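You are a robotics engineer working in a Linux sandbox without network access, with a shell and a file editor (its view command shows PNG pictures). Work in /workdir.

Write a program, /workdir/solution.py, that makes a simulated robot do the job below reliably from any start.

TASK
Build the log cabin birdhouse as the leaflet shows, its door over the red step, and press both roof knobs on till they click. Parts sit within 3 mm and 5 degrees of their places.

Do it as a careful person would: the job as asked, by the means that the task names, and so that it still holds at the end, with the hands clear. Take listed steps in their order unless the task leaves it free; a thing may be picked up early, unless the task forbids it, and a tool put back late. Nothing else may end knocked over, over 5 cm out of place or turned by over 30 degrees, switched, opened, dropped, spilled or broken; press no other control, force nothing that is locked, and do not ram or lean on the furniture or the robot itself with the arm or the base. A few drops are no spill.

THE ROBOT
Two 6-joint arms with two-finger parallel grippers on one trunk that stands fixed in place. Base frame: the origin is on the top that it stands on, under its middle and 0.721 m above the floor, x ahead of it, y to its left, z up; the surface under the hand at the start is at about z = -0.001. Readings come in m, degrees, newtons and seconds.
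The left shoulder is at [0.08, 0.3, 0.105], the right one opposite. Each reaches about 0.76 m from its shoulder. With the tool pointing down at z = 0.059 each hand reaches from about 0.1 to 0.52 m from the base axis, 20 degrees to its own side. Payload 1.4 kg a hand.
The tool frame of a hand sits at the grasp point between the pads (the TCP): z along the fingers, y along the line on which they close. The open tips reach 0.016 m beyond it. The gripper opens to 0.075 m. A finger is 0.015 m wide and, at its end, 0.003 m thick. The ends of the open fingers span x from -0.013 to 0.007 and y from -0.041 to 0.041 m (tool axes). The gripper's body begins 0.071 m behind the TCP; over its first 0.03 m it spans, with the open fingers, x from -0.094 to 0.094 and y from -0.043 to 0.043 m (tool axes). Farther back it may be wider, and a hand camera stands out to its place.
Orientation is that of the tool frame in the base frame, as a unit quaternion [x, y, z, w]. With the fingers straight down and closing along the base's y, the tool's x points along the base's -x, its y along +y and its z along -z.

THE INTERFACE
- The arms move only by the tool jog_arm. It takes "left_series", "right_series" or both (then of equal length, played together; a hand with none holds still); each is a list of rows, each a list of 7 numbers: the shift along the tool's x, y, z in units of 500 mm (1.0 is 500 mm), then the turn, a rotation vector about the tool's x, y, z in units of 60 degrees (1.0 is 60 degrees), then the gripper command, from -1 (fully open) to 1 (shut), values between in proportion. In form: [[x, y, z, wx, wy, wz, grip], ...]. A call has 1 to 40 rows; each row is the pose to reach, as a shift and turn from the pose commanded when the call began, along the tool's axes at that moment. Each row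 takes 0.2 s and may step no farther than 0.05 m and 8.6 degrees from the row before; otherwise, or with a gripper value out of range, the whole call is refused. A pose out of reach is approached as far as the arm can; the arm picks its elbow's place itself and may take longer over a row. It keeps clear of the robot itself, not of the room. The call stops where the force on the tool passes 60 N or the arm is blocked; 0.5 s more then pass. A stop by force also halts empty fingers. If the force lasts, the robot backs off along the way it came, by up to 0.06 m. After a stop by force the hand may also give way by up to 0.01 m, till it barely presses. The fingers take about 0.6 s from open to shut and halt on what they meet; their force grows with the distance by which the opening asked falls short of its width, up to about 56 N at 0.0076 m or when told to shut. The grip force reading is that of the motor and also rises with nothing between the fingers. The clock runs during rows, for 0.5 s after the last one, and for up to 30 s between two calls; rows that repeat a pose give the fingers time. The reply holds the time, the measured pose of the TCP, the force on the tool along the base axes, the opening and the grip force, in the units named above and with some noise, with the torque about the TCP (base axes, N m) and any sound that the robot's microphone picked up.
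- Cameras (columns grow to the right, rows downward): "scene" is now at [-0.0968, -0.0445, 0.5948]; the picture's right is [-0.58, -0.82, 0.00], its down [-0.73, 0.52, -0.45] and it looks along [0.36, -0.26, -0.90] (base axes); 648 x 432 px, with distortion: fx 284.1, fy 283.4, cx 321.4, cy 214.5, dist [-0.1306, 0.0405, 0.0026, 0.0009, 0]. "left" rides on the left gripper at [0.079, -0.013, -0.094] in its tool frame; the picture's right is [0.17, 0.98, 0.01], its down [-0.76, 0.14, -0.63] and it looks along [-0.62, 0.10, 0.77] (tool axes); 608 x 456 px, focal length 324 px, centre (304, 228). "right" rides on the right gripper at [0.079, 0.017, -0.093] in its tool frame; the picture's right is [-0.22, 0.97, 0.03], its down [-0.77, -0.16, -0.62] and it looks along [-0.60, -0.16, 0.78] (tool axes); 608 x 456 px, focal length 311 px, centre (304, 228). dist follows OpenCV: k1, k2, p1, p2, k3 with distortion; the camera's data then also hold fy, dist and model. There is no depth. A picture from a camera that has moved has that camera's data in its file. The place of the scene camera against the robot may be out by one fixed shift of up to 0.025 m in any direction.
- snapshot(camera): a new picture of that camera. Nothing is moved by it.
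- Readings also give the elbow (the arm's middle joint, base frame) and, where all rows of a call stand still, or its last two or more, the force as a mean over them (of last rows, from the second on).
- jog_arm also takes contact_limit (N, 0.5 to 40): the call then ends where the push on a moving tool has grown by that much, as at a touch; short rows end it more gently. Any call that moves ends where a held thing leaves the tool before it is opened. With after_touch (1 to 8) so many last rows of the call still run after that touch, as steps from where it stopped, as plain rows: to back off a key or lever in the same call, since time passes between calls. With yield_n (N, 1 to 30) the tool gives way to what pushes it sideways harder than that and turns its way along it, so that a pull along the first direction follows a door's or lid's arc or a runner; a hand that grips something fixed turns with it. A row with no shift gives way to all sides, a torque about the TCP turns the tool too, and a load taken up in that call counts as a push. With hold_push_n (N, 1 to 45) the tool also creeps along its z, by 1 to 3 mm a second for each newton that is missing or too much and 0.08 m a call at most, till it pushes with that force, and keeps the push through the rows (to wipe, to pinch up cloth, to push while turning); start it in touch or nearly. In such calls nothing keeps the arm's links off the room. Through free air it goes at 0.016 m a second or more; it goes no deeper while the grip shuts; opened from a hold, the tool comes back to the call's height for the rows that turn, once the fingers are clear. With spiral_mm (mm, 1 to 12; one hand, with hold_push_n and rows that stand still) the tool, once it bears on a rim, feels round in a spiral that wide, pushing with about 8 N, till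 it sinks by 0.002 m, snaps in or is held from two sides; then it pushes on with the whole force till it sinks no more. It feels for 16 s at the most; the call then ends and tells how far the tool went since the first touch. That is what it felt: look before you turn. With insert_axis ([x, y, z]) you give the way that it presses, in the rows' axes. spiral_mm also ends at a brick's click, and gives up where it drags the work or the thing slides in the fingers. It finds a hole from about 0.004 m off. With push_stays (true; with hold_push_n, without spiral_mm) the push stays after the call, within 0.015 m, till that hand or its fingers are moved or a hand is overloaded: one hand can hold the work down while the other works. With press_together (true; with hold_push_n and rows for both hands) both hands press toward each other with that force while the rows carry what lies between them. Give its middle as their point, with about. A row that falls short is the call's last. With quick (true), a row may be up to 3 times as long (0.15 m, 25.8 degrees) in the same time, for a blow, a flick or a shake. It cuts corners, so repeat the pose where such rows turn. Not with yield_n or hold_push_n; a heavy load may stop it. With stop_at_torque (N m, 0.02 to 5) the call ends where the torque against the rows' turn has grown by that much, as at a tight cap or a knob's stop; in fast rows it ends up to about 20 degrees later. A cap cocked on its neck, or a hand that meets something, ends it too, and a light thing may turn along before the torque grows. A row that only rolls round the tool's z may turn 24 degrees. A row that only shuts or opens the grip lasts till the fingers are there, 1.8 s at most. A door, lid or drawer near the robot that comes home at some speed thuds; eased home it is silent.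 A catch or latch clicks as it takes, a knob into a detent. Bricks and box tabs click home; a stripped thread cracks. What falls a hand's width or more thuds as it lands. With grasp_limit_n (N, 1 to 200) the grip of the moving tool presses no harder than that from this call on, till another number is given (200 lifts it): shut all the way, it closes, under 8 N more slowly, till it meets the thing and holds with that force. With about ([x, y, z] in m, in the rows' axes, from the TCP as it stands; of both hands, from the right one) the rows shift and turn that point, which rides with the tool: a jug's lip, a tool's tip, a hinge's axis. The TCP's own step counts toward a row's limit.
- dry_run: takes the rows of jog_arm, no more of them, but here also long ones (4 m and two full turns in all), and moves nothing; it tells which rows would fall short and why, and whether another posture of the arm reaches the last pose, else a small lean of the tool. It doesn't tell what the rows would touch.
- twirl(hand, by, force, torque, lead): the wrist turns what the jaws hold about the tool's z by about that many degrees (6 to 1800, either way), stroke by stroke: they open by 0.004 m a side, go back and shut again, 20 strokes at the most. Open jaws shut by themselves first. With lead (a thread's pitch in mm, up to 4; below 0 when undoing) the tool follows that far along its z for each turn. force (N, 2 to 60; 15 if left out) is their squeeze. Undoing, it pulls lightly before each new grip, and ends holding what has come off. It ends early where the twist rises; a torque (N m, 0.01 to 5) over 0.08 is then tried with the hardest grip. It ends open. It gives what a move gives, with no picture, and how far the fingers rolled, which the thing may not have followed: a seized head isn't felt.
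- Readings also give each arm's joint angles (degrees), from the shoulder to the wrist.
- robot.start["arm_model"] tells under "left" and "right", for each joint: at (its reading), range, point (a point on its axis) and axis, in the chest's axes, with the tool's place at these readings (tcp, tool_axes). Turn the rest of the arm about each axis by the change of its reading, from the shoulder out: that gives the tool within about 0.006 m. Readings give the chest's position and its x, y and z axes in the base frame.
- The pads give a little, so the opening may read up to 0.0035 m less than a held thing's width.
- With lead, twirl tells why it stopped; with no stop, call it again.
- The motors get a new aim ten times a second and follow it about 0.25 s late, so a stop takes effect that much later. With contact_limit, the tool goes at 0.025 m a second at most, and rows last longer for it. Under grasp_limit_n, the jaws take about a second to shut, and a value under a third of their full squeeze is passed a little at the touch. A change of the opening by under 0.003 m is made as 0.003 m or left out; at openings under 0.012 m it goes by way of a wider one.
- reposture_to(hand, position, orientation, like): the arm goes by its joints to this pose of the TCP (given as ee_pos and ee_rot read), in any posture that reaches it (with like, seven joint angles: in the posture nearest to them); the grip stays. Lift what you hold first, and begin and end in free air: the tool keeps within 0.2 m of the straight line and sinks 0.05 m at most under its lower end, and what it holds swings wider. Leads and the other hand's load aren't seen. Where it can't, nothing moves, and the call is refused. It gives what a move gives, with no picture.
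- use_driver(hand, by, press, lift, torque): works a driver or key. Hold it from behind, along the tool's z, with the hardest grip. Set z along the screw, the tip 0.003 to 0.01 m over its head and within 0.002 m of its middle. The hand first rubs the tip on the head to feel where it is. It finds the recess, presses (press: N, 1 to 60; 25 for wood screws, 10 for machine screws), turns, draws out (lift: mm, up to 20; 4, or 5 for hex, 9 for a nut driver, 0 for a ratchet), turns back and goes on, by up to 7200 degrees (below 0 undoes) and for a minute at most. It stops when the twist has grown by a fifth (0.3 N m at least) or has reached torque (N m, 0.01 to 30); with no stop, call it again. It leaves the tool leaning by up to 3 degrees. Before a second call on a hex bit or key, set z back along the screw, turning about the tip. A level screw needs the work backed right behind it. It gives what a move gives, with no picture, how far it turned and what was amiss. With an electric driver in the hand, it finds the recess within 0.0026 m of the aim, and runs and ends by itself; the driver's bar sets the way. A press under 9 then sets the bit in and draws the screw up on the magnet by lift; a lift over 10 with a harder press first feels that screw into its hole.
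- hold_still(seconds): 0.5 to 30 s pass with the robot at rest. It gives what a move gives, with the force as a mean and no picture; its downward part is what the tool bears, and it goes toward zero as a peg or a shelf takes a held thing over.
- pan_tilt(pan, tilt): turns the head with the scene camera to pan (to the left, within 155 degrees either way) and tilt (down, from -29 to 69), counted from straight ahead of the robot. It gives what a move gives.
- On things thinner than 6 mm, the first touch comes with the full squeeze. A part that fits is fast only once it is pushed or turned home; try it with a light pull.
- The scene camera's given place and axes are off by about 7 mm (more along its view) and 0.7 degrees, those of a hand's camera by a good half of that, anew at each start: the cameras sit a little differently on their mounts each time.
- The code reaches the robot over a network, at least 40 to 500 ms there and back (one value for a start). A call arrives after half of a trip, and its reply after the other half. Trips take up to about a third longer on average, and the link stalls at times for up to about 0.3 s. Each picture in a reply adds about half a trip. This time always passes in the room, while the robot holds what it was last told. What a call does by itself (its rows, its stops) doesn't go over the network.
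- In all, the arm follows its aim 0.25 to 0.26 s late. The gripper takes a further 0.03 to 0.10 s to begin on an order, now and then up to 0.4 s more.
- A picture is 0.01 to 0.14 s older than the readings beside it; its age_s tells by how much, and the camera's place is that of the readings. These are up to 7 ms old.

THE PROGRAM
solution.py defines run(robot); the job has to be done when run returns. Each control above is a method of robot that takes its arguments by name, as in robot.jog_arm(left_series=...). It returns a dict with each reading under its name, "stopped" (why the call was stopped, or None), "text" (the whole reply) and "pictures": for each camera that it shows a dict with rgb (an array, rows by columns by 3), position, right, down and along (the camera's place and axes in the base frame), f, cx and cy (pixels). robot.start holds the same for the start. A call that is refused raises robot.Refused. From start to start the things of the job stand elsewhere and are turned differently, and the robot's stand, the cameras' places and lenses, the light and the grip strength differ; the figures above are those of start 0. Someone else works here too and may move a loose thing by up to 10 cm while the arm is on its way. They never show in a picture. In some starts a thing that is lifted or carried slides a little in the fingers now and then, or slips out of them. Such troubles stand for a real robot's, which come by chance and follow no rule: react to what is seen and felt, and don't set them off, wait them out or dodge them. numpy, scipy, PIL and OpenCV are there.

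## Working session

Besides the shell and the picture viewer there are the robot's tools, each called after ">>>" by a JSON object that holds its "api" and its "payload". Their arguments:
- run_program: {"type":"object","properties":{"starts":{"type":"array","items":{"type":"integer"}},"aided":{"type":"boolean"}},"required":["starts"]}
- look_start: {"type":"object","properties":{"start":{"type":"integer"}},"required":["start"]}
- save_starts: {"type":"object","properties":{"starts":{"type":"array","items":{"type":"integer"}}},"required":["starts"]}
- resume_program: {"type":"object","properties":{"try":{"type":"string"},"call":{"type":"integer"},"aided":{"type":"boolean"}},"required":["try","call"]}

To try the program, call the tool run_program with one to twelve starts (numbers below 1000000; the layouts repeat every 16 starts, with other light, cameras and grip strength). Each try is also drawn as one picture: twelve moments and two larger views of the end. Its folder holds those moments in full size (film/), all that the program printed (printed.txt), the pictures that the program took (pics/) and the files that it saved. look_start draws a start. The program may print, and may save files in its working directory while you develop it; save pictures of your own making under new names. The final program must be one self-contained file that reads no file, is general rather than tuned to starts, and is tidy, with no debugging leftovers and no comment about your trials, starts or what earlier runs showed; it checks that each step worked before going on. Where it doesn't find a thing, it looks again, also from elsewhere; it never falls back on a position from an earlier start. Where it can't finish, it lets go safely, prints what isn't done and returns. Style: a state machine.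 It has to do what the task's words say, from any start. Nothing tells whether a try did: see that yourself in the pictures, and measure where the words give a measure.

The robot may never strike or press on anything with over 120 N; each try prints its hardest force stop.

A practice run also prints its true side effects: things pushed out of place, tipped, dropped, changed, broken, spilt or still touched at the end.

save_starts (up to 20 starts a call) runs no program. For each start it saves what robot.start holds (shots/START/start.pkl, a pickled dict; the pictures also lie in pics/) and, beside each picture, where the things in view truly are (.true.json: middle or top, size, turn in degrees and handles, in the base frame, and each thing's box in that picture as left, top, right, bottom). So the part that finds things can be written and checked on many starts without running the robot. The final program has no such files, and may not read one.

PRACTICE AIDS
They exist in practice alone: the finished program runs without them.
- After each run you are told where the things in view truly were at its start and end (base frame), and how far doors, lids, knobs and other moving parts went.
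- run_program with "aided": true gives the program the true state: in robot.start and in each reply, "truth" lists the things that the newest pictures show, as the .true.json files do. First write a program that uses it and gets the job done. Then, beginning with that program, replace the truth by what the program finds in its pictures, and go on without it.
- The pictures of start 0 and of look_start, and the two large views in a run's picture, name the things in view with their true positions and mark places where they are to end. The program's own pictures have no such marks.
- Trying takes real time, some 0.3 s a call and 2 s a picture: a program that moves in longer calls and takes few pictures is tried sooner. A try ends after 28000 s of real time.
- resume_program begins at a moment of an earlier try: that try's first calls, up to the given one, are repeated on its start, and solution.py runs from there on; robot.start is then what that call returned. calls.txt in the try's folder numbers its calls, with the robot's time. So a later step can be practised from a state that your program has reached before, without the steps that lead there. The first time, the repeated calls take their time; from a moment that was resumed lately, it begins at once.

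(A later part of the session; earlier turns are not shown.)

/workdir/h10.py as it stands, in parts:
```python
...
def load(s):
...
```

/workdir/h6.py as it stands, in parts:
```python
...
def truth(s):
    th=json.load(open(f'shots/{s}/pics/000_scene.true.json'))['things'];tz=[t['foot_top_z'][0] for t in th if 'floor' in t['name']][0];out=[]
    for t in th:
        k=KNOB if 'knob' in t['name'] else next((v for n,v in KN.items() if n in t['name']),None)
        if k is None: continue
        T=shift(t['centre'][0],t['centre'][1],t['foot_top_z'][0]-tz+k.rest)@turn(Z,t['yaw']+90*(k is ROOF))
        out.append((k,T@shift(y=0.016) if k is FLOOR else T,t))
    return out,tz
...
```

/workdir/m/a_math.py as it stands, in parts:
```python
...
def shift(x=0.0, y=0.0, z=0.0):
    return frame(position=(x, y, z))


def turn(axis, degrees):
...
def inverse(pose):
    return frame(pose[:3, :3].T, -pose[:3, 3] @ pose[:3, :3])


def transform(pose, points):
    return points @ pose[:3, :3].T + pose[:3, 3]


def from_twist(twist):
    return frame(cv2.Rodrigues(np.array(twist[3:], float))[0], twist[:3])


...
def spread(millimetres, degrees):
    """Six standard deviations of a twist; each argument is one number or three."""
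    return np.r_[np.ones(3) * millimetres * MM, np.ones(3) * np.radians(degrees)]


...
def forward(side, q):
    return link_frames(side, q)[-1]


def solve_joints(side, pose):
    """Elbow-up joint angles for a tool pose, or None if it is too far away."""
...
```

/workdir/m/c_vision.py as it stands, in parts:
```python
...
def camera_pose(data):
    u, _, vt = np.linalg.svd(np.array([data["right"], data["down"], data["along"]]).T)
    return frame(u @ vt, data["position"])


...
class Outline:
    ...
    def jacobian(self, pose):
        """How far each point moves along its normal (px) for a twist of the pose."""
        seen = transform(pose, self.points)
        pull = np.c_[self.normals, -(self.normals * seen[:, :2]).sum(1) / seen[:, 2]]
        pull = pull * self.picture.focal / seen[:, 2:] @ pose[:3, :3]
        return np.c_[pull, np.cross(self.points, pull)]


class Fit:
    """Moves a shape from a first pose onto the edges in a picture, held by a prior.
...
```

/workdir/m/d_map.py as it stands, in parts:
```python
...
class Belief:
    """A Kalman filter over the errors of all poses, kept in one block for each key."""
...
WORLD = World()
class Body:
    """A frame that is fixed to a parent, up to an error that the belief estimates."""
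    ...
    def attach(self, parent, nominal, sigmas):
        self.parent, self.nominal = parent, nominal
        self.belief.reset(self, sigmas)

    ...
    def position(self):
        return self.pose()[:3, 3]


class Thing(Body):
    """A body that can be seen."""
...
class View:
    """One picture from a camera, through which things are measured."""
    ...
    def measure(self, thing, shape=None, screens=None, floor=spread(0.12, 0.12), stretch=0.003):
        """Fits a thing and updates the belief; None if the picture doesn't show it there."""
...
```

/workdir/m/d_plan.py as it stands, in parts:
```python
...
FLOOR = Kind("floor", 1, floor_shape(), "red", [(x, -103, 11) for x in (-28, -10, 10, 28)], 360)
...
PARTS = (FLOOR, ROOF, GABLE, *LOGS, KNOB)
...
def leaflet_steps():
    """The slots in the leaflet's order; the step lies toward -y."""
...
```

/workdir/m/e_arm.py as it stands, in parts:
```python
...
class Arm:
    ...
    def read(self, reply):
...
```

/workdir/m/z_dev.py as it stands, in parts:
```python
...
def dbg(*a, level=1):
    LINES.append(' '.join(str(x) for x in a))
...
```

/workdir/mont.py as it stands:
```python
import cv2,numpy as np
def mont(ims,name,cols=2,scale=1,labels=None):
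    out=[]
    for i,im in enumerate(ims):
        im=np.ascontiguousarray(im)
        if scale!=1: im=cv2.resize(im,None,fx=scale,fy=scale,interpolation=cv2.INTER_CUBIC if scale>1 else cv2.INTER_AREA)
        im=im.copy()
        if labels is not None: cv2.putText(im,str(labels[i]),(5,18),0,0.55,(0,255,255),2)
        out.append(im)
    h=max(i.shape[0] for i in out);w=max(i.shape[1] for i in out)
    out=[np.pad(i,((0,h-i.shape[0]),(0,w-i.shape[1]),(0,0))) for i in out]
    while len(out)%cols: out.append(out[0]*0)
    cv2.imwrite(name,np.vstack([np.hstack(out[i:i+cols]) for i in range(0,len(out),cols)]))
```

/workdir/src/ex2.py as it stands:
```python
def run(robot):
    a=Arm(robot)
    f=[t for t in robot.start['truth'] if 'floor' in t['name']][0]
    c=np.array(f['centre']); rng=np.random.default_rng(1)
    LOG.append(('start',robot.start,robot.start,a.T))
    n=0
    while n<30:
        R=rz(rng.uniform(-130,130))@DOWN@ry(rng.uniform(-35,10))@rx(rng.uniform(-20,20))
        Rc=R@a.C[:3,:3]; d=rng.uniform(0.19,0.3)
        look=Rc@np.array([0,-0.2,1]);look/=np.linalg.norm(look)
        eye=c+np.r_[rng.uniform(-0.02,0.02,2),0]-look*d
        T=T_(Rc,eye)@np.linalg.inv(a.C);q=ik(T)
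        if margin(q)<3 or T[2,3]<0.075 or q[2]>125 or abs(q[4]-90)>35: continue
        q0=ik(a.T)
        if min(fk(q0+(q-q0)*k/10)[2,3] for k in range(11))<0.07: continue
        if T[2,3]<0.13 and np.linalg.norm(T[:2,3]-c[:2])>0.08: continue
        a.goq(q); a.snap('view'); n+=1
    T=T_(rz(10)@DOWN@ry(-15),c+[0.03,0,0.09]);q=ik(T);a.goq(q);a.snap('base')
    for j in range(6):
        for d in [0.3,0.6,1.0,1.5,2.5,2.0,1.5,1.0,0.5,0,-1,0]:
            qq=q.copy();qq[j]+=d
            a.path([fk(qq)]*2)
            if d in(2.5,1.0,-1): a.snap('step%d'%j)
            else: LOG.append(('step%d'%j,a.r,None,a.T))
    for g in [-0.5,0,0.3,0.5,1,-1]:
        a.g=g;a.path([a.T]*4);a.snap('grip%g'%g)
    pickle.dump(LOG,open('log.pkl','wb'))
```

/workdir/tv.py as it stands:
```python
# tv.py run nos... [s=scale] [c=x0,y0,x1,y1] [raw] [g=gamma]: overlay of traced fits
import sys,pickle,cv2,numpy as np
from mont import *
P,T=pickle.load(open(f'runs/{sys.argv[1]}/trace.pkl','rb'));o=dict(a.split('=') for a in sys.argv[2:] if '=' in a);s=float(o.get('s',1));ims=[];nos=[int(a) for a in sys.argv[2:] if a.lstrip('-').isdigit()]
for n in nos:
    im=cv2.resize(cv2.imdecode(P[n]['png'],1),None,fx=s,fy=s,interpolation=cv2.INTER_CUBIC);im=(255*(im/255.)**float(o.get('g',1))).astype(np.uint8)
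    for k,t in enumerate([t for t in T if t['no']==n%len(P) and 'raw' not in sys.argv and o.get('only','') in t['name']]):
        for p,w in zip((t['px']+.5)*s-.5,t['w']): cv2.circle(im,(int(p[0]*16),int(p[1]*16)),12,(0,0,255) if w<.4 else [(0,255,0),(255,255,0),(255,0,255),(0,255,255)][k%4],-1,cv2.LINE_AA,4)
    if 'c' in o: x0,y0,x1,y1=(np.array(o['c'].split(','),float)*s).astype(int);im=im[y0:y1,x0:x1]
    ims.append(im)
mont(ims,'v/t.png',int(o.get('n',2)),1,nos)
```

```bash
cd /workdir && python - <<'E'
import pickle,glob
for r in ['011_start0','015_start33','015_start35','015_start37','015_start40','015_start44','015_start45']:
    try: P,T=pickle.load(open(f'runs/{r}/trace.pkl','rb'))
    except Exception as e: print(r,e);continue
    print(r,len(P),[{k:v for k,v in P[i].items() if k not in('png','cam','position','right','down','along')} for i in (0,1)])
for s in range(0,33):
    d=pickle.load(open(f'shots/{s}/start.pkl','rb'))['pictures']
    print(s,[(round(d[c]['f']),d[c]['rgb'].shape[:2],d[c].get('dist',[0])[0]) for c in ('right','left','scene')],end=' | ') if s<12 else 0
E
```

```text
011_start0 [Errno 2] No such file or directory: 'runs/011_start0/trace.pkl'
015_start33 182 [{'f': 339.6, 'cx': 304.0, 'cy': 228.0, 'age_s': 0.036}, {'f': 331.5, 'cx': 304.0, 'cy': 228.0, 'age_s': 0.028}]
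015_start35 130 [{'f': 352.1, 'cx': 304.0, 'cy': 228.0, 'age_s': 0.026}, {'f': 384.7, 'cx': 304.0, 'cy': 228.0, 'age_s': 0.05}]
015_start37 142 [{'f': 344.1, 'cx': 304.0, 'cy': 228.0, 'age_s': 0.072}, {'f': 323.6, 'cx': 304.0, 'cy': 228.0, 'age_s': 0.072}]
015_start40 107 [{'f': 382.3, 'cx': 304.0, 'cy': 228.0, 'age_s': 0.027}, {'f': 328.3, 'cx': 304.0, 'cy': 228.0, 'age_s': 0.044}]
015_start44 116 [{'f': 316.2, 'cx': 304.0, 'cy': 228.0, 'age_s': 0.044}, {'f': 355.3, 'cx': 304.0, 'cy': 228.0, 'age_s': 0.029}]
015_start45 160 [{'f': 374.7, 'cx': 304.0, 'cy': 228.0, 'age_s': 0.104}, {'f': 381.0, 'cx': 304.0, 'cy': 228.0, 'age_s': 0.101}]
0 [(311, (456, 608), 0), (324, (456, 608), 0), (284, (432, 648), np.float64(-0.1306))] | 1 [(377, (456, 608), 0), (308, (456, 608), 0), (297, (432, 648), np.float64(-0.1345))] | 2 [(349, (456, 608), 0), (369, (456, 608), 0), (396, (432, 648), np.float64(-0.1182))] | 3 [(321, (456, 608), 0), (341, (456, 608), 0), (348, (432, 648), np.float64(-0.0906))] | 4 [(351, (456, 608), 0), (328, (456, 608), 0), (297, (432, 648), np.float64(-0.0822))] | 5 [(354, (456, 608), 0), (336, (456, 608), 0), (380, (432, 648), np.float64(-0.1361))] | 6 [(382, (456, 608), 0), (332, (456, 608), 0), (345, (432, 648), np.float64(-0.1036))] | 7 [(330, (456, 608), 0), (354, (456, 608), 0), (333, (432, 648), np.float64(-0.0694))] | 8 [(325, (456, 608), 0), (342, (456, 608), 0), (267, (432, 648), np.float64(-0.0647))] | 9 [(362, (456, 608), 0), (310, (456, 608), 0), (341, (432, 648), np.float64(-0.1049))] | 10 [(342, (456, 608), 0), (314, (456, 608), 0), (332, (432, 648), np.float64(-0.1019))] | 11 [(359, (456, 608), 0), (388, (456, 608), 0), (408, (432, 648), np.float64(-0.1247))] | 
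```

```bash
cd /workdir && cat > t21.py <<'E'
from dv import *
KN={k.name:k for k in PARTS}
class Pic2(Picture):
    K=np.zeros(5)
    def project(s,p):
        u=p[...,:2]/np.maximum(p[...,2:],1e-3);K=Pic2.K
        return u*(1+K[3]*(u**2).sum(-1,keepdims=True))*s.focal*(1+K[0])*np.array([1,1+K[4]])+s.centre+K[1:3]*100
for run in sys.argv[1:]:
    P,T=pickle.load(open(f'runs/{run}/trace.pkl','rb'));f0=P[0]['f'];pics={};V=[];first=None
    for t in T:
        k=t['name'].split('@')[0]
        if k not in KN or k=='knob' or t['score']<.75 or P[t['no']]['f']!=f0 or len(t['w'])<150: continue
        if k=='floor' and t['no']>18: continue
        if t['no'] not in pics:
            d=dict(P[t['no']]);d['rgb']=cv2.imdecode(d['png'],1)[:,:,::-1].copy();pics[t['no']]=Pic2(d)
        V.append([pics[t['no']],KN[k].shape,t['pose'],t['px']])
    Pic2.K=np.zeros(5)
    from scipy.spatial import cKDTree
    for it in range(4):
        A=np.diag(1/np.array([.05,.1,.1,.1,.02])**2);b=-A@Pic2.K;sc=[]
        for v in V:
            f=Fit(v[0],v[1],v[2],v[2],np.diag(spread(10,5)**2),(),4);v[2]=f.pose;o=f.outline
            if not f.count: continue
            p=transform(f.pose,o.points);px=v[0].project(p);W=f.weights*(cKDTree(v[3]).query(px)[0]<3);J=o.jacobian(f.pose);K=[]
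            for i in range(5):
                Pic2.K[i]+=1e-4;K.append(((v[0].project(p)-px)*o.normals).sum(1)/1e-4);Pic2.K[i]-=1e-4
            K=np.array(K).T;Hi=np.linalg.inv((J.T*W)@J+np.diag(1/spread(10,5)**2));K=K-J@Hi@((J.T*W)@K)
            A+=(K.T*W)@K;b+=(K.T*W)@f.errors*1.4;sc.append(f.score)
        Pic2.K+=np.linalg.solve(A,b)
    print(run,len(V),'f%% cx cy k1*100 asp%%',Pic2.K*100,'sd',np.sqrt(np.diag(np.linalg.inv(A)))*100)
E
export OMP_NUM_THREADS=1 OPENBLAS_NUM_THREADS=1; (python t21.py 015_start33 015_start35 015_start37 &  python t21.py 015_start40 015_start44 015_start45; wait)
```

```text
015_start33 100 f%% cx cy k1*100 asp%% [-2.83  6.95 15.72 -0.62 -0.51] sd [0.68 0.85 3.13 0.41 0.38]
015_start35 108 f%% cx cy k1*100 asp%% [-1.02  1.88  8.73 -0.65 -1.16] sd [0.26 0.53 1.18 0.2  0.16]
015_start37 102 f%% cx cy k1*100 asp%% [-1.17 -0.42  7.28 -0.59 -2.07] sd [0.22 0.44 1.33 0.2  0.16]
015_start40 78 f%% cx cy k1*100 asp%% [-0.63 -0.94 -1.84 -0.02 -1.09] sd [0.27 0.51 1.34 0.23 0.13]
015_start44 147 f%% cx cy k1*100 asp%% [-0.24 -0.69  1.93 -0.53 -0.49] sd [0.15 0.25 0.58 0.1  0.06]
015_start45 93 f%% cx cy k1*100 asp%% [-1.28  6.68 21.63  0.09 -0.13] sd [0.79 1.11 4.01 0.48 0.56]
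```

```bash
cd /workdir && python - <<'E'
s=open('t21.py').read()
s=s.replace("K=K-J@Hi@((J.T*W)@K)","G=Hi@((J.T*W)@K);K=K-J@G;v[4:]=[G]").replace("Pic2.K+=np.linalg.solve(A,b)","d=np.linalg.solve(A,b);Pic2.K+=d\n        for v in V:\n            if len(v)>4: v[2]=v[2]@from_twist(-v[4]@d)").replace("*1.4","*1.2").replace("range(4):","range(6):").replace("len(V),","len(V),round(np.mean(sc),3),")
open('t21.py','w').write(s)
E
export OMP_NUM_THREADS=1 OPENBLAS_NUM_THREADS=1; (python t21.py 015_start33 015_start35 015_start37 &  python t21.py 015_start40 015_start44 015_start45; wait)
```

```text
015_start33 100 0.775 f%% cx cy k1*100 asp%% [-0.61 -1.76  5.23 -0.4  -1.14] sd [0.27 0.38 1.16 0.13 0.13]
015_start35 108 0.744 f%% cx cy k1*100 asp%% [ 0.15  0.22  4.37 -0.4  -0.59] sd [0.14 0.25 0.67 0.09 0.07]
015_start37 102 0.766 f%% cx cy k1*100 asp%% [ 0.27  0.53  4.97 -0.34 -0.53] sd [0.14 0.25 0.72 0.09 0.08]
015_start40 78 0.797 f%% cx cy k1*100 asp%% [ 0.4   0.09  5.24 -0.49 -0.61] sd [0.14 0.34 0.83 0.12 0.08]
015_start44 147 0.776 f%% cx cy k1*100 asp%% [-0.12 -0.54  2.6  -0.56 -0.46] sd [0.15 0.25 0.58 0.1  0.06]
015_start45 93 0.746 f%% cx cy k1*100 asp%% [ 0.   -0.17  4.59 -0.87 -0.42] sd [0.19 0.34 0.89 0.12 0.09]
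```

```bash
cd /workdir && cat tt.py; sed -n 120,232p runs/015_start45/dbg.txt | grep -v settle | cut -c1-135 | grep "fit\|SEEN\|==\|surpr" | tail -42
```

```text
# tt.py run picnos: truth relative to the floor of things near the house
__name__='x';exec(open('dv.py').read())
TR=pickle.load(open(f'runs/{sys.argv[1]}/truth.pkl','rb'));want=[int(a) for a in sys.argv[2:] if a.isdigit()];zmin=float(([a[2:] for a in sys.argv if a.startswith('z=')]+[0])[0]);F=None
for call,no,tr in TR:
    for t in tr:
        if 'floor' in t['name']: F=shift(t['centre'][0],t['centre'][1],t['foot_top_z'][0])@turn(Z,t['yaw'])@shift(y=.016)
    if no in want:
        out=[]
        for t in tr:
            p=transform(inverse(F),np.array(t['centre']))*1000
            if 'all' in sys.argv: out.append('%s %s yaw%.0f z%s'%(t['name'],(np.array(t['centre'])*1000).round().astype(int),t['yaw'],(np.array(t['foot_top_z'])*1000).round().astype(int)))
            elif np.abs(p[:2]).max()<100 and p[2]>zmin: out.append('%s %s %.1f'%(t['name'][:6],p.round(1),(t['yaw']-heading(F)+45)%90-45))
        print(no,*out,sep=' | ')
== grasp long log 2 t=173 call 84
== carry long log 2 t=186 call 92
     fit 22 long log@368,-293 n=143 sc=0.67 m=0.35 [-4.   0.   1.7  0.8  1.3 -0.4] sd [2.  0.5 2.  1.5 1.8 0.6]
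     fit 22 floor@382,-313 n=486 sc=0.77 m=0.47 [-0.5 -0.6  0.2  0.2  0.1  0. ] sd [1.  1.  0.8 0.3 0.3 0.4]
== seat long log 2 t=190 call 95
     fit 23 long log@391,-269 n=143 sc=0.69 m=0.44 [ 0.5  0.2 -1.   0.3 -1.6 -0.3] sd [1.6 0.2 1.6 1.  1.5 0.2]
     fit 23 floor@382,-313 n=372 sc=0.79 m=0.55 [-0.8  1.7 -0.3  0.3  0.1  0.2] sd [0.7 0.6 0.7 0.2 0.2 0.3]
     fit 24 long log@390,-268 n=144 sc=0.69 m=0.38 [-0.1  0.1 -0.1  0.2 -0.  -0.1] sd [0.5 0.2 0.7 1.  0.7 0.2]
     fit 24 floor@381,-313 n=341 sc=0.78 m=0.51 [-0.   0.7 -0.7  0.  -0.   0.1] sd [1.8 1.7 1.7 0.5 0.5 0.6]
   SEEN [1.4 0.9 1.8 1.4 0.1 2.5]
     fit 25 long log@392,-268 n=144 sc=0.68 m=0.33 [-0.5  0.   0.9  0.1  1.5  0.1] sd [1.5 0.1 1.6 0.9 1.5 0.1]
     fit 25 long log@392,-268 n=147 sc=0.67 m=0.42 [ 1.9  0.5 -3.  -0.8 -4.8 -0.9] sd [6.2 0.3 4.3 3.1 9.1 1. ]
     fit 25 floor@381,-313 n=348 sc=0.78 m=0.57 [-0.4  0.7 -0.1  0.3 -0.   0.1] sd [1.  1.  0.8 0.3 0.3 0.4]
     fit 26 long log@392,-269 n=147 sc=0.63 m=0.35 [-0.5  0.  -0.1 -0.  -1.5  0.2] sd [0.6 0.2 0.7 1.7 0.7 0.3]
     fit 26 floor@381,-312 n=358 sc=0.78 m=0.61 [ 0.5  0.2 -1.3  0.  -0.1 -0.1] sd [1.8 1.7 1.7 0.5 0.5 0.6]
   SEEN [-0.1 -0.   5.7 -0.2  0.6  8.3]
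     fit 27 long log@393,-267 n=145 sc=0.67 m=0.30 [-0.9 -0.3  2.   0.7  2.2  0.4] sd [1.6 0.1 1.6 1.3 1.5 0.1]
     fit 27 long log@393,-267 n=123 sc=0.71 m=0.37 [15.9  0.2 -1.3 -4.   4.   0.9] sd [6.2 0.4 4.3 3.3 9.1 1. ]
     fit 27 floor@381,-312 n=349 sc=0.79 m=0.68 [ 0.2  0.5 -0.3  0.3 -0.1 -0. ] sd [1.1 1.  0.8 0.3 0.3 0.4]
     fit 28 long log@392,-269 n=121 sc=0.71 m=0.42 [ 1.7 -0.1  0.2 -0.8  0.2  0.1] sd [0.6 0.2 0.8 1.4 0.8 0.3]
     fit 28 floor@381,-312 n=282 sc=0.79 m=0.63 [ 0.  -0.5 -0.4  0.2 -0.  -0.1] sd [1.8 1.8 1.7 0.6 0.6 0.7]
   SEEN [ 1.  -0.7  3.3  1.   0.2  2.9]
== recover long log 2 t=237 call 126
== carry long log 2 t=239 call 127
     fit 29 long log@365,-289 n=122 sc=0.70 m=0.46 [ 0.3 -0.  -0.1 -0.1  0.1  0. ] sd [1.5 0.2 1.6 1.  1.5 0.2]
     fit 29 floor@381,-312 n=464 sc=0.79 m=0.50 [ 0.5 -1.6  0.7  0.1 -0.  -0.1] sd [1.1 1.1 0.8 0.3 0.3 0.4]
== seat long log 2 t=241 call 130
     fit 30 long log@391,-269 n=121 sc=0.69 m=0.44 [ 0.4 -0.1  0.6 -0.1 -0.3  0. ] sd [1.6 0.2 1.6 0.8 1.5 0.1]
     fit 30 floor@381,-313 n=314 sc=0.78 m=0.59 [-0.6  1.8 -0.5  0.3  0.   0.2] sd [0.7 0.7 0.7 0.2 0.2 0.3]
     fit 31 long log@394,-268 n=121 sc=0.71 m=0.44 [ 0.1 -0.   0.2 -0.2 -0.1 -0. ] sd [0.5 0.2 0.7 0.9 0.8 0.2]
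     fit 31 floor@381,-313 n=274 sc=0.77 m=0.54 [ 0.2  0.4 -0.3  0.3 -0.1  0.2] sd [1.8 1.7 1.6 0.5 0.5 0.6]
   SEEN [-2.  -0.8  3.6 -2.  -0.7  3.6]
     fit 32 long log@393,-269 n=122 sc=0.72 m=0.44 [ 0.1 -0.1  0.1 -0.  -0.1  0. ] sd [1.5 0.2 1.6 0.8 1.5 0.1]
     fit 32 floor@381,-313 n=302 sc=0.79 m=0.61 [-0.2  0.3 -0.1  0.2 -0.  -0. ] sd [1.1 1.  0.8 0.3 0.3 0.4]
     fit 33 long log@392,-269 n=121 sc=0.72 m=0.45 [ 0.1 -0.   0.1 -0.1 -0.1 -0. ] sd [0.5 0.2 0.7 0.9 0.8 0.2]
     fit 33 floor@381,-312 n=279 sc=0.78 m=0.58 [ 0.1 -0.9 -0.6  0.2 -0.  -0.2] sd [1.8 1.7 1.7 0.5 0.5 0.6]
   SEEN [-0.9 -0.4  3.8 -0.9 -0.   3.8]
     fit 34 long log@393,-269 n=122 sc=0.72 m=0.45 [ 0.1 -0.   0.1 -0.  -0.1  0. ] sd [1.5 0.2 1.6 0.7 1.5 0.1]
     fit 34 floor@381,-313 n=301 sc=0.78 m=0.57 [-0.2  0.2  0.6  0.2 -0.1  0. ] sd [1.1 1.  0.8 0.3 0.3 0.4]
     fit 35 long log@391,-269 n=122 sc=0.72 m=0.45 [-0. -0. -0. -0. -0.  0.] sd [0.5 0.2 0.7 0.8 0.8 0.2]
     fit 35 floor@381,-313 n=280 sc=0.78 m=0.56 [-0.1 -0.3 -0.5  0.2 -0.  -0.1] sd [1.8 1.7 1.6 0.5 0.5 0.6]
   SEEN [-0.1 -0.3  3.3 -0.1  0.5  3.8]
```

```bash
cd /workdir && python tv.py 015_start45 22 24 27 31 n=2 s=1.6 c=130,0,520,300 && python tt.py 015_start45 24 26 28 31
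```

```text
24 | birdho [  0. -16.  13.] 0.0 | short  [-12.9  44.6  29. ] 0.0 | long l [  1.1 -45.4  26. ] 0.0
26 | birdho [  0. -16.  13.] 0.0 | short  [-10.   45.3  36. ] 2.0 | long l [  1.1 -45.4  26. ] 0.0
28 | birdho [  0. -16.  13.] 0.0 | short  [ 6.3 45.7 33. ] 1.0 | long l [  1.1 -45.4  26. ] 0.0
31 | birdho [  0. -16.  13.] 0.0 | short  [ 9.3 46.3 33. ] 1.0 | long l [  1.1 -45.4  26. ] 0.0
```

View /workdir/v/t.png

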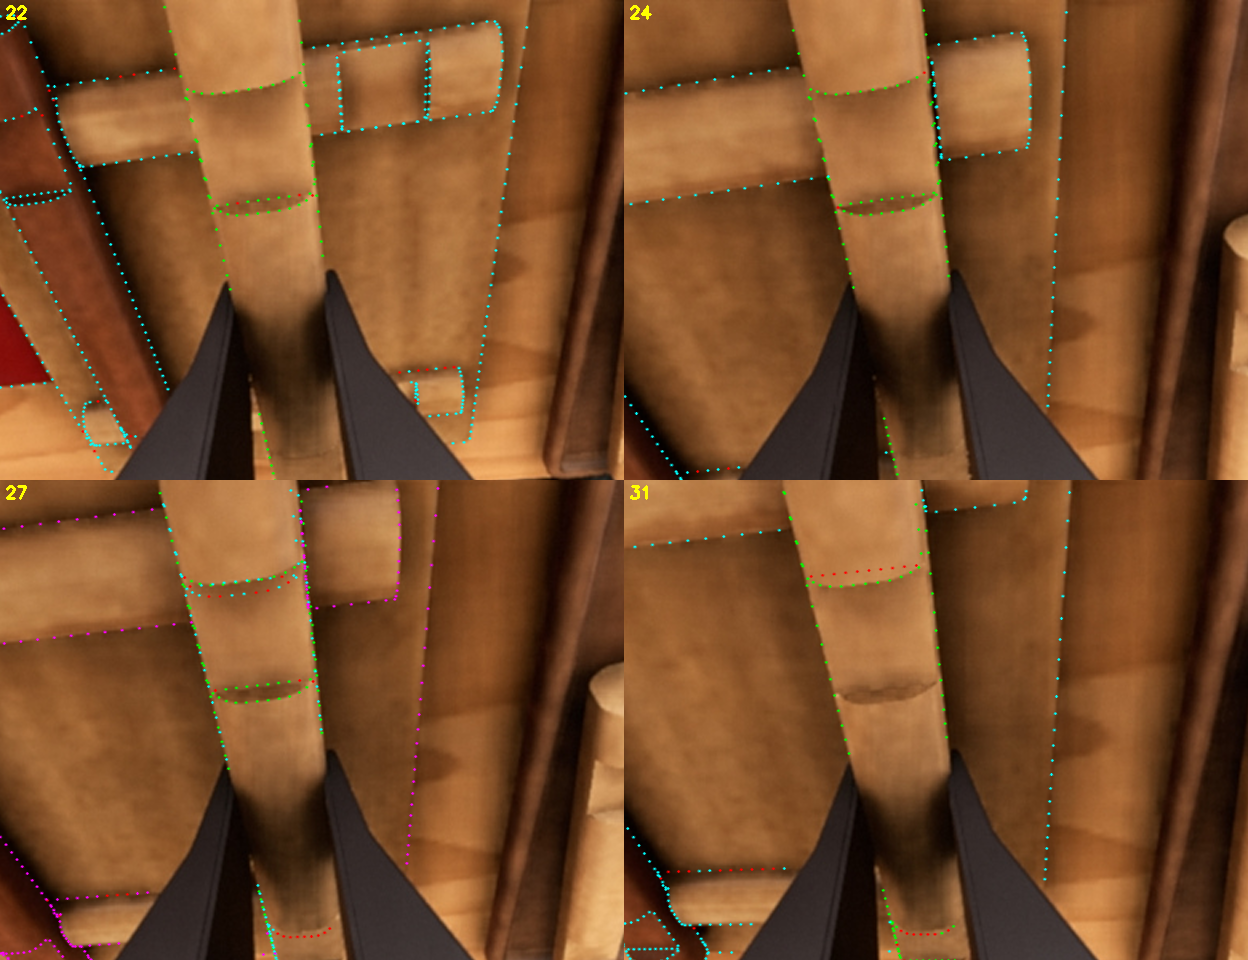

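```bash
cd /workdir && grep -n "FOUND long\|plan right long" runs/015_start45/dbg.txt | head -14; sed -n 120,131p runs/015_start45/dbg.txt | cut -c1-140; sed -n 30,88p runs/015_start45/dbg.txt | grep -n "sightings.*log\|FOUND.*log\|hint" | cut -c1-170
```

```text
29:   FOUND long log@300,-612 0.61 z 6.3
30:   FOUND long log@309,-562 0.57 z 5.1
42:   FOUND long log@289,-650 0.68 z 5.9
43:   FOUND long log@276,-696 0.68 z 6.9
54:   FOUND long log@242,-782 0.66 z 7.9
86:   FOUND long log@480,-132 0.45 z 2.5
88:   plan right long log@308,-556 0.4 0 [13.6  0.   9.3] 0 False
126:   plan right long log@480,-133 0.53 0 [13.6  0.   9.3] 0 False
250:   plan right long log@303,-553 0.47 0 [13.6  0.   9.3] 0 False
262:   FOUND long log@249,-742 0.6 z 7.3
264:   plan right long log@300,-607 0.53 0 [13.6  0.   9.3] 0 False
446:   plan right long log@290,-648 0.51 0 [13.6  0.   9.3] 0 False
486:   plan right long log@277,-694 0.59 0 [13.6  0.   9.3] 0 False
626:   plan right long log@249,-742 0.94 0 [25.2  0.   9.3] 0 False
     fit 20 floor@382,-313 n=562 sc=0.77 m=0.52 [-0.1  0.5  0.1  0.2  0.2  0.1] sd [1.2 1.1 0.8 0.3 0.3 0.5]
     fit 20 long log@372,-357 n=183 sc=0.81 m=0.70 [ 0.1 -0.2  0.3  0.2  0.1 -0.1] sd [1.6 1.6 2.1 3.  1.5 1. ]
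   PLACED [ 0.1 -0.1  0.3  0.1 -0.3  0.1] vs nominal [ 0.1 -0.2  0.2  0.2  0.1 -0.1]
     fit 20 long log@372,-357 n=183 sc=0.81 m=0.71 [ 0.1 -0.2  0.2  0.1  0.1 -0.1] sd [0.8 0.8 0.6 1.  0.3 0.5]
   TRUTH {'long log 1': [1.1, -0.4, 0.5]}
== choose long log 2 t=166 call 80
   plan right long log@480,-133 0.53 0 [13.6  0.   9.3] 0 False
== approach long log 2 t=166 call 80
     fit 21 long log@480,-133 n=241 sc=0.72 m=0.43 [-2.5  2.3  3.9 -0.6 -0.2 -1.7] sd [1.2 1.  1.5 0.7 0.5 0.4]
   surprise long log@480,-133 [-2.5  2.3  3.9 -0.6 -0.2 -1.7]
     fit 21 short log@456,-90 n=107 sc=0.84 m=0.53 [-3.   0.5  0.2  0.4 -0.3 -0. ] sd [1.  0.9 1.1 0.7 0.3 0.3]
     fit 21 short log@487,-44 n=225 sc=0.82 m=0.57 [ 0.2  0.1 -0.1 -0.2 -0.6  0.2] sd [0.7 0.7 1.1 0.7 0.4 0.4]
1:   FOUND long log@309,-562 0.57 z 5.1
5:     sightings long log [(57, 246, -748), (53, 240, -777), (53, 241, -781)]
6:     sightings short log [(31, 233, -750), (34, 233, -745), (35, 254, -753), (32, 267, -780)]
11:     sightings long log [(68, 276, -697), (68, 290, -651), (66, 275, -695)]
12:     sightings short log [(36, 264, -690), (33, 345, -744)]
13:   FOUND long log@289,-650 0.68 z 5.9
14:   FOUND long log@276,-696 0.68 z 6.9
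17:     sightings long log [(34, 131, -766)]
18:     sightings short log []
20:   hint [ 246.5 -748.3   16.3]
23:     sightings long log [(32, 243, -778), (30, 264, -749), (66, 242, -781), (33, 230, -741), (31, 279, -792)]
24:     sightings short log [(35, 251, -775), (31, 250, -782)]
25:   FOUND long log@242,-782 0.66 z 7.9
29:     sightings long log [(39, 470, -91), (43, 480, -188), (43, 480, -135), (35, 468, -95), (32, 555, -108), (32, 502, -43)]
30:     sightings short log [(69, 457, -91), (45, 468, -188), (59, 468, -133), (55, 490, -42), (32, 556, -96), (30, 437, -91)]
31:   FOUND short log@456,-92 0.69 z 5.8
38:     sightings long log [(42, 478, -188), (31, 575, -208)]
39:     sightings short log [(46, 467, -187)]
48:     sightings long log [(49, 482, -133), (33, 485, -38), (41, 466, 32)]
49:     sightings short log [(54, 466, -132), (32, 480, 14), (32, 473, 29)]
50:   hint [ 468.1 -134.    14.9]
52:     sightings long log [(33, 502, 15), (45, 480, -132), (33, 464, 34)]
53:     sightings short log [(59, 490, 20), (64, 486, -43), (53, 466, -186)]
54:   FOUND short log@486,-44 0.64 z 6.0
55:   FOUND short log@490,19 0.59 z 6.2
56:   FOUND short log@466,-186 0.53 z 6.5
57:   FOUND long log@480,-132 0.45 z 2.5
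```

```bash
cd /workdir && sed -n 700,764p runs/015_start33/dbg.txt | grep -v settle | cut -c1-135 | grep "fit\|SEEN\|==\|surpr\|TRUTH\|PLACED\|plan"
```

```text
     fit 103 short log@199,-541 n=123 sc=0.83 m=0.63 [-0.1  0.1 -0.2  0.4  0.1 -0. ] sd [0.5 0.2 0.8 1.  0.8 0.2]
     fit 103 floor@163,-495 n=695 sc=0.75 m=0.56 [-0.7 -0.1  0.4  0.   0.4  0.2] sd [1.8 1.9 1.6 0.5 0.5 0.6]
     fit 103 long log@197,-467 n=161 sc=0.83 m=0.70 [ 0.2  0.3 -0.6  0.2 -0.5 -0.2] sd [0.7 0.7 0.8 0.7 0.3 0.3]
     fit 103 long log@128,-523 n=119 sc=0.83 m=0.77 [ 0.2  0.4  0.1  0.3  0.1 -0.1] sd [0.4 0.3 0.5 0.8 0.3 0.2]
   SEEN [-0.5 -0.1  0.3 -0.5 -0.5  0.6]
== release short log 5 t=832 call 491
     fit 104 floor@163,-495 n=915 sc=0.75 m=0.58 [-0.9 -0.5  0.1  0.2  0.8  0.5] sd [1.3 1.2 0.7 0.3 0.3 0.5]
     fit 104 long log@197,-466 n=179 sc=0.80 m=0.57 [ 0.6 -0.1 -0.3  0.1 -0.  -0. ] sd [0.6 0.6 0.6 0.7 0.2 0.3]
     fit 104 long log@128,-523 n=141 sc=0.81 m=0.69 [ 0.2  0.6 -0.2  0.1  0.1 -0.1] sd [0.3 0.3 0.5 0.7 0.2 0.2]
     fit 104 short log@200,-540 n=98 sc=0.82 m=0.62 [ 1.   0.2 -0.6  2.3  0.3  0.3] sd [1.5 1.5 2.  3.  1.5 1. ]
   PLACED [ 0.4  0.6 -0.1  0.4  0.9 -0.5] vs nominal [ 0.9  0.1 -0.4  2.2  0.3  0.3]
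     fit 104 short log@200,-540 n=97 sc=0.81 m=0.57 [ 0.9  0.  -0.1  0.6  0.   0.2] sd [0.7 0.6 0.5 1.  0.3 0.4]
   TRUTH {'long log 5': [2.5, 0.8, -0.5], 'long log 6': [2.4, 1.0, -0.5], 'short log 5': [2.5, 1.9, -0.5]}
== choose short log 6 t=840 call 497
   plan right short log@439,-195 1.02 0 [2.  0.  9.3] 0 False
== approach short log 6 t=840 call 497
     fit 105 short log@439,-195 n=202 sc=0.83 m=0.71 [ 0.4 -0.1  0.4 -0.1 -0.3 -0.1] sd [0.8 0.8 0.8 0.5 0.3 0.3]
== grasp short log 6 t=846 call 501
== carry short log 6 t=856 call 507
     fit 106 short log@163,-462 n=130 sc=0.83 m=0.75 [ 0.1  0.   0.8  1.2 -0.5 -0.2] sd [1.9 0.4 2.  1.5 1.8 0.5]
     fit 106 floor@163,-495 n=688 sc=0.78 m=0.63 [-1.3  0.6 -0.6 -0.1  0.9 -0.1] sd [1.1 1.1 0.7 0.3 0.3 0.3]
     fit 106 long log@197,-466 n=144 sc=0.83 m=0.72 [ 0.3  0.4 -0.4  0.2 -0.1 -0.1] sd [0.5 0.6 0.6 0.6 0.2 0.2]
     fit 106 long log@127,-523 n=81 sc=0.83 m=0.77 [ 0.1  0.8 -0.3  0.1 -0.2 -0.2] sd [0.3 0.3 0.5 0.7 0.2 0.2]
== seat short log 6 t=861 call 510
     fit 107 short log@124,-449 n=130 sc=0.82 m=0.69 [ 0.1 -0.   0.1 -0.1 -0.1 -0. ] sd [1.6 0.2 1.6 1.  1.5 0.2]
     fit 107 floor@163,-495 n=422 sc=0.76 m=0.56 [-1.2 -0.9 -0.4 -0.1  0.3  0.2] sd [0.6 0.7 0.6 0.2 0.2 0.2]
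     fit 107 long log@197,-466 n=75 sc=0.85 m=0.67 [-0.4 -0.4 -0.5  0.1  0.2  0.1] sd [0.4 0.4 0.5 0.6 0.2 0.2]
     fit 107 long log@128,-523 n=61 sc=0.79 m=0.58 [-0.2  0.2 -0.   0.  -0.1  0.1] sd [0.3 0.3 0.5 0.7 0.2 0.2]
     fit 108 short log@126,-449 n=130 sc=0.80 m=0.58 [-0.   0.1 -0.   0.5  0.   0. ] sd [0.5 0.2 0.8 1.  0.8 0.2]
     fit 108 floor@163,-495 n=393 sc=0.73 m=0.53 [-0.7  0.8 -0.9  0.4  1.1  0.3] sd [1.8 1.9 1.7 0.5 0.5 0.6]
     fit 108 long log@197,-466 n=90 sc=0.84 m=0.67 [ 0.5  0.4 -1.2 -0.   0.2 -0.2] sd [0.7 0.7 0.8 0.6 0.3 0.3]
     fit 108 long log@127,-523 n=67 sc=0.75 m=0.55 [-0.2  0.   0.6  0.  -0.2  0.2] sd [0.3 0.3 0.6 0.7 0.3 0.2]
   SEEN [ 1.1 -0.7  2.   1.1 -0.9  3.3]
     fit 109 short log@126,-450 n=130 sc=0.79 m=0.52 [-0.1  0.  -0.2 -0.   0.   0. ] sd [1.5 0.1 1.6 0.8 1.5 0.1]
     fit 109 floor@163,-495 n=432 sc=0.72 m=0.58 [-1.5 -0.8 -0.6  0.4  0.7  0.1] sd [1.1 1.1 0.8 0.3 0.3 0.4]
     fit 109 long log@197,-466 n=73 sc=0.85 m=0.67 [ 0.1 -0.8 -0.1  0.   0.2 -0. ] sd [0.6 0.6 0.6 0.6 0.2 0.3]
     fit 109 long log@128,-523 n=59 sc=0.78 m=0.59 [ 0.   0.4  0.1  0.   0.  -0.1] sd [0.3 0.3 0.5 0.7 0.2 0.2]
```

```bash
cd /workdir && cat > tw.py <<'E'
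# tw.py runs: true offset (x,y) of the newest parts after each step
import sys,re
for run in sys.argv[1:]:
    out=[]
    for l in open(f'runs/{run}/dbg.txt'):
        if 'TRUTH' in l:
            d=eval(l.split('TRUTH')[1])
            if d:
                k=list(d)[-1];out.append('%s %.0f,%.0f'%(k[0]+k[-1],*d[k][:2]))
    print(run[-7:],' '.join(out));print('   ',[l for l in open(f'runs/{run}/printed.txt') if l.startswith('final')][0].strip()[:200])
E
python tw.py 015_start33 015_start35 015_start37 015_start40 015_start44 015_start45; grep -n "touch\|pushed\|eased" runs/015_start37/dbg.txt | cut -c1-90 | head -28
```

```text
start33 l1 0,1 l2 0,0 s1 1,0 s2 1,1 l3 1,1 l4 1,1 s3 1,0 s4 1,-0 l5 2,2 l6 2,1 s5 2,2 s5 1,-1
    final 11 worst 1.9 {}
start35 l1 1,-0 l2 1,-0 s1 0,1 s2 2,-1 l3 2,-0 l4 1,-0 s3 2,1 s4 1,-2 l5 2,-0 l6 2,-0 s5 2,0 s6 2,-3 s6 1,-2 s6 1,-2 rf 1,0 rf 1,0 rf 1,0 k2 2,-0
    final 12 worst 1.7 {'roof': [0.9, 1.2, 0.0], 'knob 2': [1.6, -0.4, 0.5], 'knob 1': [0.6, -0.1, 0.5]}
start37 l1 -2,-0 l2 -1,-0 s1 -1,-0 s2 -0,0 l3 -2,-1 l4 -1,-1 s3 -1,-1 s4 -0,-1 l5 -2,-0 l6 -0,-1 s5 -1,-1 s6 -0,-2 s6 -0,-2 s6 -0,-2 rf -0,-0 rf -1,-0 rf -1,-0 k2 -0,-1
    final 12 worst 2.0 {'roof': [-1.3, -0.0, 0.0], 'knob 2': [-0.0, -1.0, 0.5], 'knob 1': [-1.5, -1.0, 0.5]}
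start40 l1 1,1 l2 0,0 s1 -0,0 s2 0,1 l3 -0,1 l4 -0,0 s3 -1,0 s4 -1,0 l5 -2,-0 l6 -0,0 s5 -2,0 s6 -1,2 s6 -2,1 s6 -2,0 rf -2,1 rf -2,1 k1 -2,1
    final 12 worst 2.4 {'roof': [-1.9, 1.4, 0.0], 'knob 1': [-2.4, 1.1, -0.5]}
start44 l1 -0,-0 l2 0,1 s1 -0,-1 s2 0,0 l3 2,-0 l4 0,1 s3 -0,-1 s4 0,0 l5 2,-0 l6 -0,-0 s5 -0,0 s6 1,-0 s6 1,-0 s6 1,-0 rf 0,1 rf 0,1 rf 0,1 k2 -0,-0
    final 9 worst 1.6 {'roof': [0.3, 1.3, 0.0], 'knob 2': [-0.5, -0.3, 0.5], 'knob 1': [0.6, -0.3, 0.5]}
start45 l1 1,-0 l2 0,0 s1 0,-1 s2 1,1 l3 2,1 l4 1,1 s3 2,-0 s4 1,2 l5 2,-0 l6 1,-0 s5 2,-2 s5 2,-2
    final 11 worst 3.1 {}
928:   touch [ 0.1 -0.1  1.2] [5.3 1.6 5.2] lean 10.000000000000028 lead [ 0.1 -0.3  0.3 -
929:   pushed 6 [-0.1  0.3 -1.2] [ 1.1 -0.4  5.3] q [15.4 16.  69.  82.4 90.8  2.8]
931:   pushed 14 [ 0.5  0.2 -3.4] [-0.1 -0.1 11.2] q [15.3 16.  69.6 81.9 90.8  2.8]
932:   eased 0 [ 0.3  0.3 -1.6] [0.9 0.4 2.6]
973:   touch [-0.2 -0.4  0.7] [1.4 1.3 3.2] lean 7.999999999999972 lead [-0.1 -0.   0.3 -0
974:   pushed 6 [-0.2 -0.8 -0.7] [0.2 1.2 7.7] q [21.2 -1.  88.4 82.6 90.7  2.6]
976:   pushed 14 [-0.3 -0.6 -2.5] [-0.3  0.2 14.3] q [21.2 -1.1 88.9 82.2 90.7  2.6]
977:   eased 0 [ 0.3 -1.  -1.1] [0.9 0.4 4. ]
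```

```bash
cd /workdir && cat > t22.py <<'E'
# shear from single pictures
from dv import *
def dbg(*a,**k): pass
def trace_fit(*a): pass
def name_of(b): return ''
for run in sys.argv[1:]:
    P,T=pickle.load(open(f'runs/{run}/trace.pkl','rb'));TR={no:tr for c,no,tr in pickle.load(open(f'runs/{run}/truth.pkl','rb'))}
    slots=leaflet_steps();names=[s.name for s in slots];L=open(f'runs/{run}/dbg.txt').read().splitlines();jobs=[]
    for i,l in enumerate(L):
        if l.startswith('== release'):
            k=names.index(' '.join(l.split('t=')[0].split()[2:]));no=[int(x.split()[1]) for x in L[i:i+5] if x.strip().startswith('fit')]
            if no and k<12: jobs.append((k,no[0]))
    F=None;FS={}
    for no in sorted(TR):
        for t in TR[no]:
            if 'floor' in t['name']: F=shift(t['centre'][0],t['centre'][1],t['foot_top_z'][0])@turn(Z,t['yaw'])@shift(y=.016)
        FS[no]=F
    res=[]
    for k,no in jobs:
        if k<2: continue
        t=[t for t in T if t['no']==no and t['name'].startswith('floor')][0]
        B=Belief();house=Thing(B,FLOOR,np.eye(4),spread(0,0));cam=Body(B,WORLD,inverse(t['pose']),spread(3,1.0));th=[house]
        up=t['cam'][2,:3];R=cam.nominal[:3,:3];ax=np.cross(R@up,[0,0,1]);piv=np.array([0,0,.04]);cam.attach(WORLD,shift(*piv)@from_twist(np.r_[0,0,0,ax])@shift(*-piv)@cam.nominal,spread(3,.4))
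        for s in slots[:k+1]:
            p=Thing(B,s.kind,np.eye(4),spread(0,0));p.attach(house,s.nominal,spread([1.5,1.5,.2],[1,.15,.7]));th.append(p)
        d=dict(P[no]);d['rgb']=cv2.imdecode(d['png'],1)[:,:,::-1].copy();v=View(d,cam,th)
        mount=inverse(forward('right',solve_joints('right',camera_pose(d)@inverse(M))))@camera_pose(d) if 0 else None
        dark=cv2.dilate(((np.ptp(v.picture.smooth,axis=2)<22)&(v.picture.smooth.mean(2)<150)).astype(np.uint8),np.ones((9,9)))>0;dark[:150]=0;v.picture.blind|=dark
        f=v.measure(house);e=[];tr=[]
        for p in th[-4:]: v.measure(p)
        for s,p in list(zip(slots,th[1:]))[-3:]:
            for q in TR[no]:
                c=transform(inverse(FS[no]),np.array(q['centre']))-s.nominal[:3,3]
                if 'log' in q['name'] and np.abs(c).max()<.006: e.append((p.position()-s.nominal[:3,3])[:2]*1000);tr.append(c[:2]*1000)
        if e and f: res.append(np.r_[np.mean(e,0),np.mean(tr,0),f.count,f.score,np.mean([(p.position()-s.nominal[:3,3])[2]*1000 for s,p in list(zip(slots,th[1:]))[-3:]])])
    res=np.array(res);print(run,len(res),'of',len(jobs)-2);np.set_printoptions(precision=1)
    print(' ex',res[:,0],'\n tx',res[:,2],'\n ey',res[:,1],'\n ty',res[:,3],'\n n',res[:,4].astype(int),'bias',(res[:,:2]-res[:,2:4]).mean(0),'sd',(res[:,:2]-res[:,2:4]).std(0).round(2),'z',res[:,6].mean().round(2))
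E
export OMP_NUM_THREADS=1 OPENBLAS_NUM_THREADS=1; (python t22.py 015_start33 015_start35 015_start37 >v/a.txt &  python t22.py 015_start40 015_start44 015_start45 > v/b.txt; wait; cat v/a.txt v/b.txt)
```

```text
Traceback (most recent call last):
  File "/workdir/t22.py", line 29, in <module>
    f=v.measure(house);e=[];tr=[]
  File "/workdir/m/d_map.py", line 145, in measure
    trace_fit(self, thing, shape or thing.kind.shape, pose, covariance, fit, screens)  #dev
    ^^^^^^^^^
NameError: name 'trace_fit' is not defined. Did you mean: 'shape_fit'?
Traceback (most recent call last):
  File "/workdir/t22.py", line 29, in <module>
    f=v.measure(house);e=[];tr=[]
  File "/workdir/m/d_map.py", line 145, in measure
    trace_fit(self, thing, shape or thing.kind.shape, pose, covariance, fit, screens)  #dev
    ^^^^^^^^^
NameError: name 'trace_fit' is not defined. Did you mean: 'shape_fit'?
```

```bash
cd /workdir && cat >> dv.py <<'E'
def dbg(*a,**k): pass
def trace_fit(*a): pass
def name_of(b): return ''
E
export OMP_NUM_THREADS=1 OPENBLAS_NUM_THREADS=1; (python t22.py 015_start33 015_start35 015_start37 >v/a.txt &  python t22.py 015_start40 015_start44 015_start45 > v/b.txt; wait; cat v/a.txt v/b.txt)
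```

```text
015_start33 9 of 9
 ex [ 0.2  0.7  0.9  1.   0.8 -0.7  1.6  1.4  1.5] 
 tx [0.7 0.8 1.  1.  1.1 1.  1.7 2.1 2.4] 
 ey [-0.1  0.2  0.2  0.4  0.4  0.4  0.4 -0.   0.2] 
 ty [0.1 0.5 0.7 0.9 0.6 0.3 1.  0.8 1.2] 
 n [224 162 220 112 127  74 169  98 110] bias [-0.5 -0.5] sd [0.6 0.3] z 0.01
015_start35 10 of 10
 ex [0.4 0.5 0.7 0.5 0.8 1.  0.6 1.  0.9 0.9] 
 tx [0.5 1.2 1.2 0.6 0.9 0.9 1.2 1.3 1.3 1.7] 
 ey [ 0.5  0.3  0.5  0.3  0.2  2.6  0.2 -0.  -0.  -0.6] 
 ty [ 0.5  0.   0.2 -0.5  0.2 -0.3 -0.2 -0.7 -0.7 -1.2] 
 n [238 199 156 181 146 103  72 129  43  86] bias [-0.4  0.7] sd [0.3 0.8] z 0.0
015_start37 10 of 10
 ex [-0.5 -0.3 -0.9 -1.2 -0.7  0.3 -0.3 -0.  -0.1  0.6] 
 tx [-1.3 -0.9 -1.3 -1.3 -1.3 -0.2 -0.7 -0.3 -0.9 -0.5] 
 ey [-0.3 -0.1 -0.2  0.2 -0.1 -0.8 -0.6 -0.2 -0.5  0.1] 
 ty [-0.  -0.  -0.4 -0.7 -1.  -1.  -0.7 -0.7 -1.  -1.3] 
 n [221 190 124 161  89  82 100 103  52  98] bias [0.5 0.4] sd [0.3 0.5] z 0.0
015_start40 10 of 10
 ex [-0.5 -0.4 -0.5 -0.5 -1.  -1.1 -1.5 -1.4 -1.3 -1.1] 
 tx [-0.5 -0.2 -0.2 -0.5 -0.8 -0.9 -1.5 -1.2 -2.2 -1.4] 
 ey [0.1 0.  0.6 0.3 0.2 0.7 0.1 0.5 0.3 0.5] 
 ty [0.5 0.6 0.4 0.5 0.6 0.3 0.2 0.2 0.4 1.4] 
 n [215 169 128 162 104  94  99  92  89 109] bias [ 0.  -0.2] sd [0.3 0.4] z 0.01
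015_start44 10 of 10
 ex [ 0.   0.5  1.6  0.7  0.6  0.6  0.9  0.9  0.1 -0.2] 
 tx [-0.   0.2  0.9  1.   0.3 -0.2  1.2  0.7  0.2  0.2] 
 ey [-0.6 -0.7 -0.1 -0.  -0.8 -0.2 -0.3 -0.2  0.1 -0.6] 
 ty [-0.2 -0.3 -0.2  0.4 -0.1  0.  -0.1  0.   0.2 -0.3] 
 n [344 295 233 186 130 179 190 150 161 194] bias [ 0.1 -0.3] sd [0.4 0.2] z 0.0
015_start45 9 of 9
 ex [0.4 0.6 0.7 0.2 0.3 1.1 1.2 1.3 1.7] 
 tx [0.6 0.5 1.4 1.  1.3 1.1 1.8 2.1 2.2] 
 ey [-0.1  0.   0.   0.3 -0.2  0.1  0.   0.2 -0.3] 
 ty [-0.2  0.1  0.3  0.6 -0.1  0.6  0.1  0.1 -0.9] 
 n [212 124 140 167 100  52 128  64 162] bias [-0.5 -0.1] sd [0.3 0.3] z 0.0
```

```bash
cd /workdir && grep -n "knob 2" runs/015_start40/dbg.txt | head -3; awk '/== choose knob 2/{f=1} f' runs/015_start40/dbg.txt | grep -v "settle\|fit " | cut -c1-260 | sed -n 18,48p; grep -c dry_run runs/015_start40/calls.txt
```

```text
833:== choose knob 2 t=854 call 554
834:== press knob 2 t=854 call 554
844:== choose knob 2 t=873 call 567
== choose knob 2 t=883 call 571
   plan right knob@-77,-75 6.42 30 [-2.5  0.  19.9] 28 [ 343.5 -434.     5.4]
== approach knob 2 t=883 call 571
!! SETBACK there is no clear way
== recover knob 2 t=886 call 572
== choose knob 2 t=889 call 573
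   plan right knob@-77,-75 7.15 345 [-1.4  0.  20.1] 21 [124.1  -7.9   6.3]
== approach knob 2 t=889 call 573
!! SETBACK there is no clear way
== recover knob 2 t=892 call 574
== choose knob 2 t=893 call 575
   plan right knob@-77,-75 8.02 30 [-2.5  0.  19.9] 28 [ 343.5 -434.     5.4]
== approach knob 2 t=893 call 575
!! SETBACK there is no clear way
== recover knob 2 t=896 call 576
== choose knob 2 t=899 call 577
   plan right knob@-77,-75 8.75 345 [-1.4  0.  20.1] 21 [124.1  -7.9   6.3]
== approach knob 2 t=899 call 577
!! SETBACK there is no clear way
== recover knob 2 t=902 call 578
== choose knob 2 t=904 call 579
   plan right knob@-77,-75 9.62 30 [-2.5  0.  19.9] 28 [ 343.5 -434.     5.4]
== approach knob 2 t=904 call 579
!! SETBACK there is no clear way
== recover knob 2 t=906 call 580
== choose knob 2 t=909 call 581
   plan right knob@-77,-75 10.35 345 [-1.4  0.  20.1] 21 [124.1  -7.9   6.3]
== approach knob 2 t=909 call 581
!! SETBACK there is no clear way
== recover knob 2 t=912 call 582
== choose knob 2 t=914 call 583
89
```

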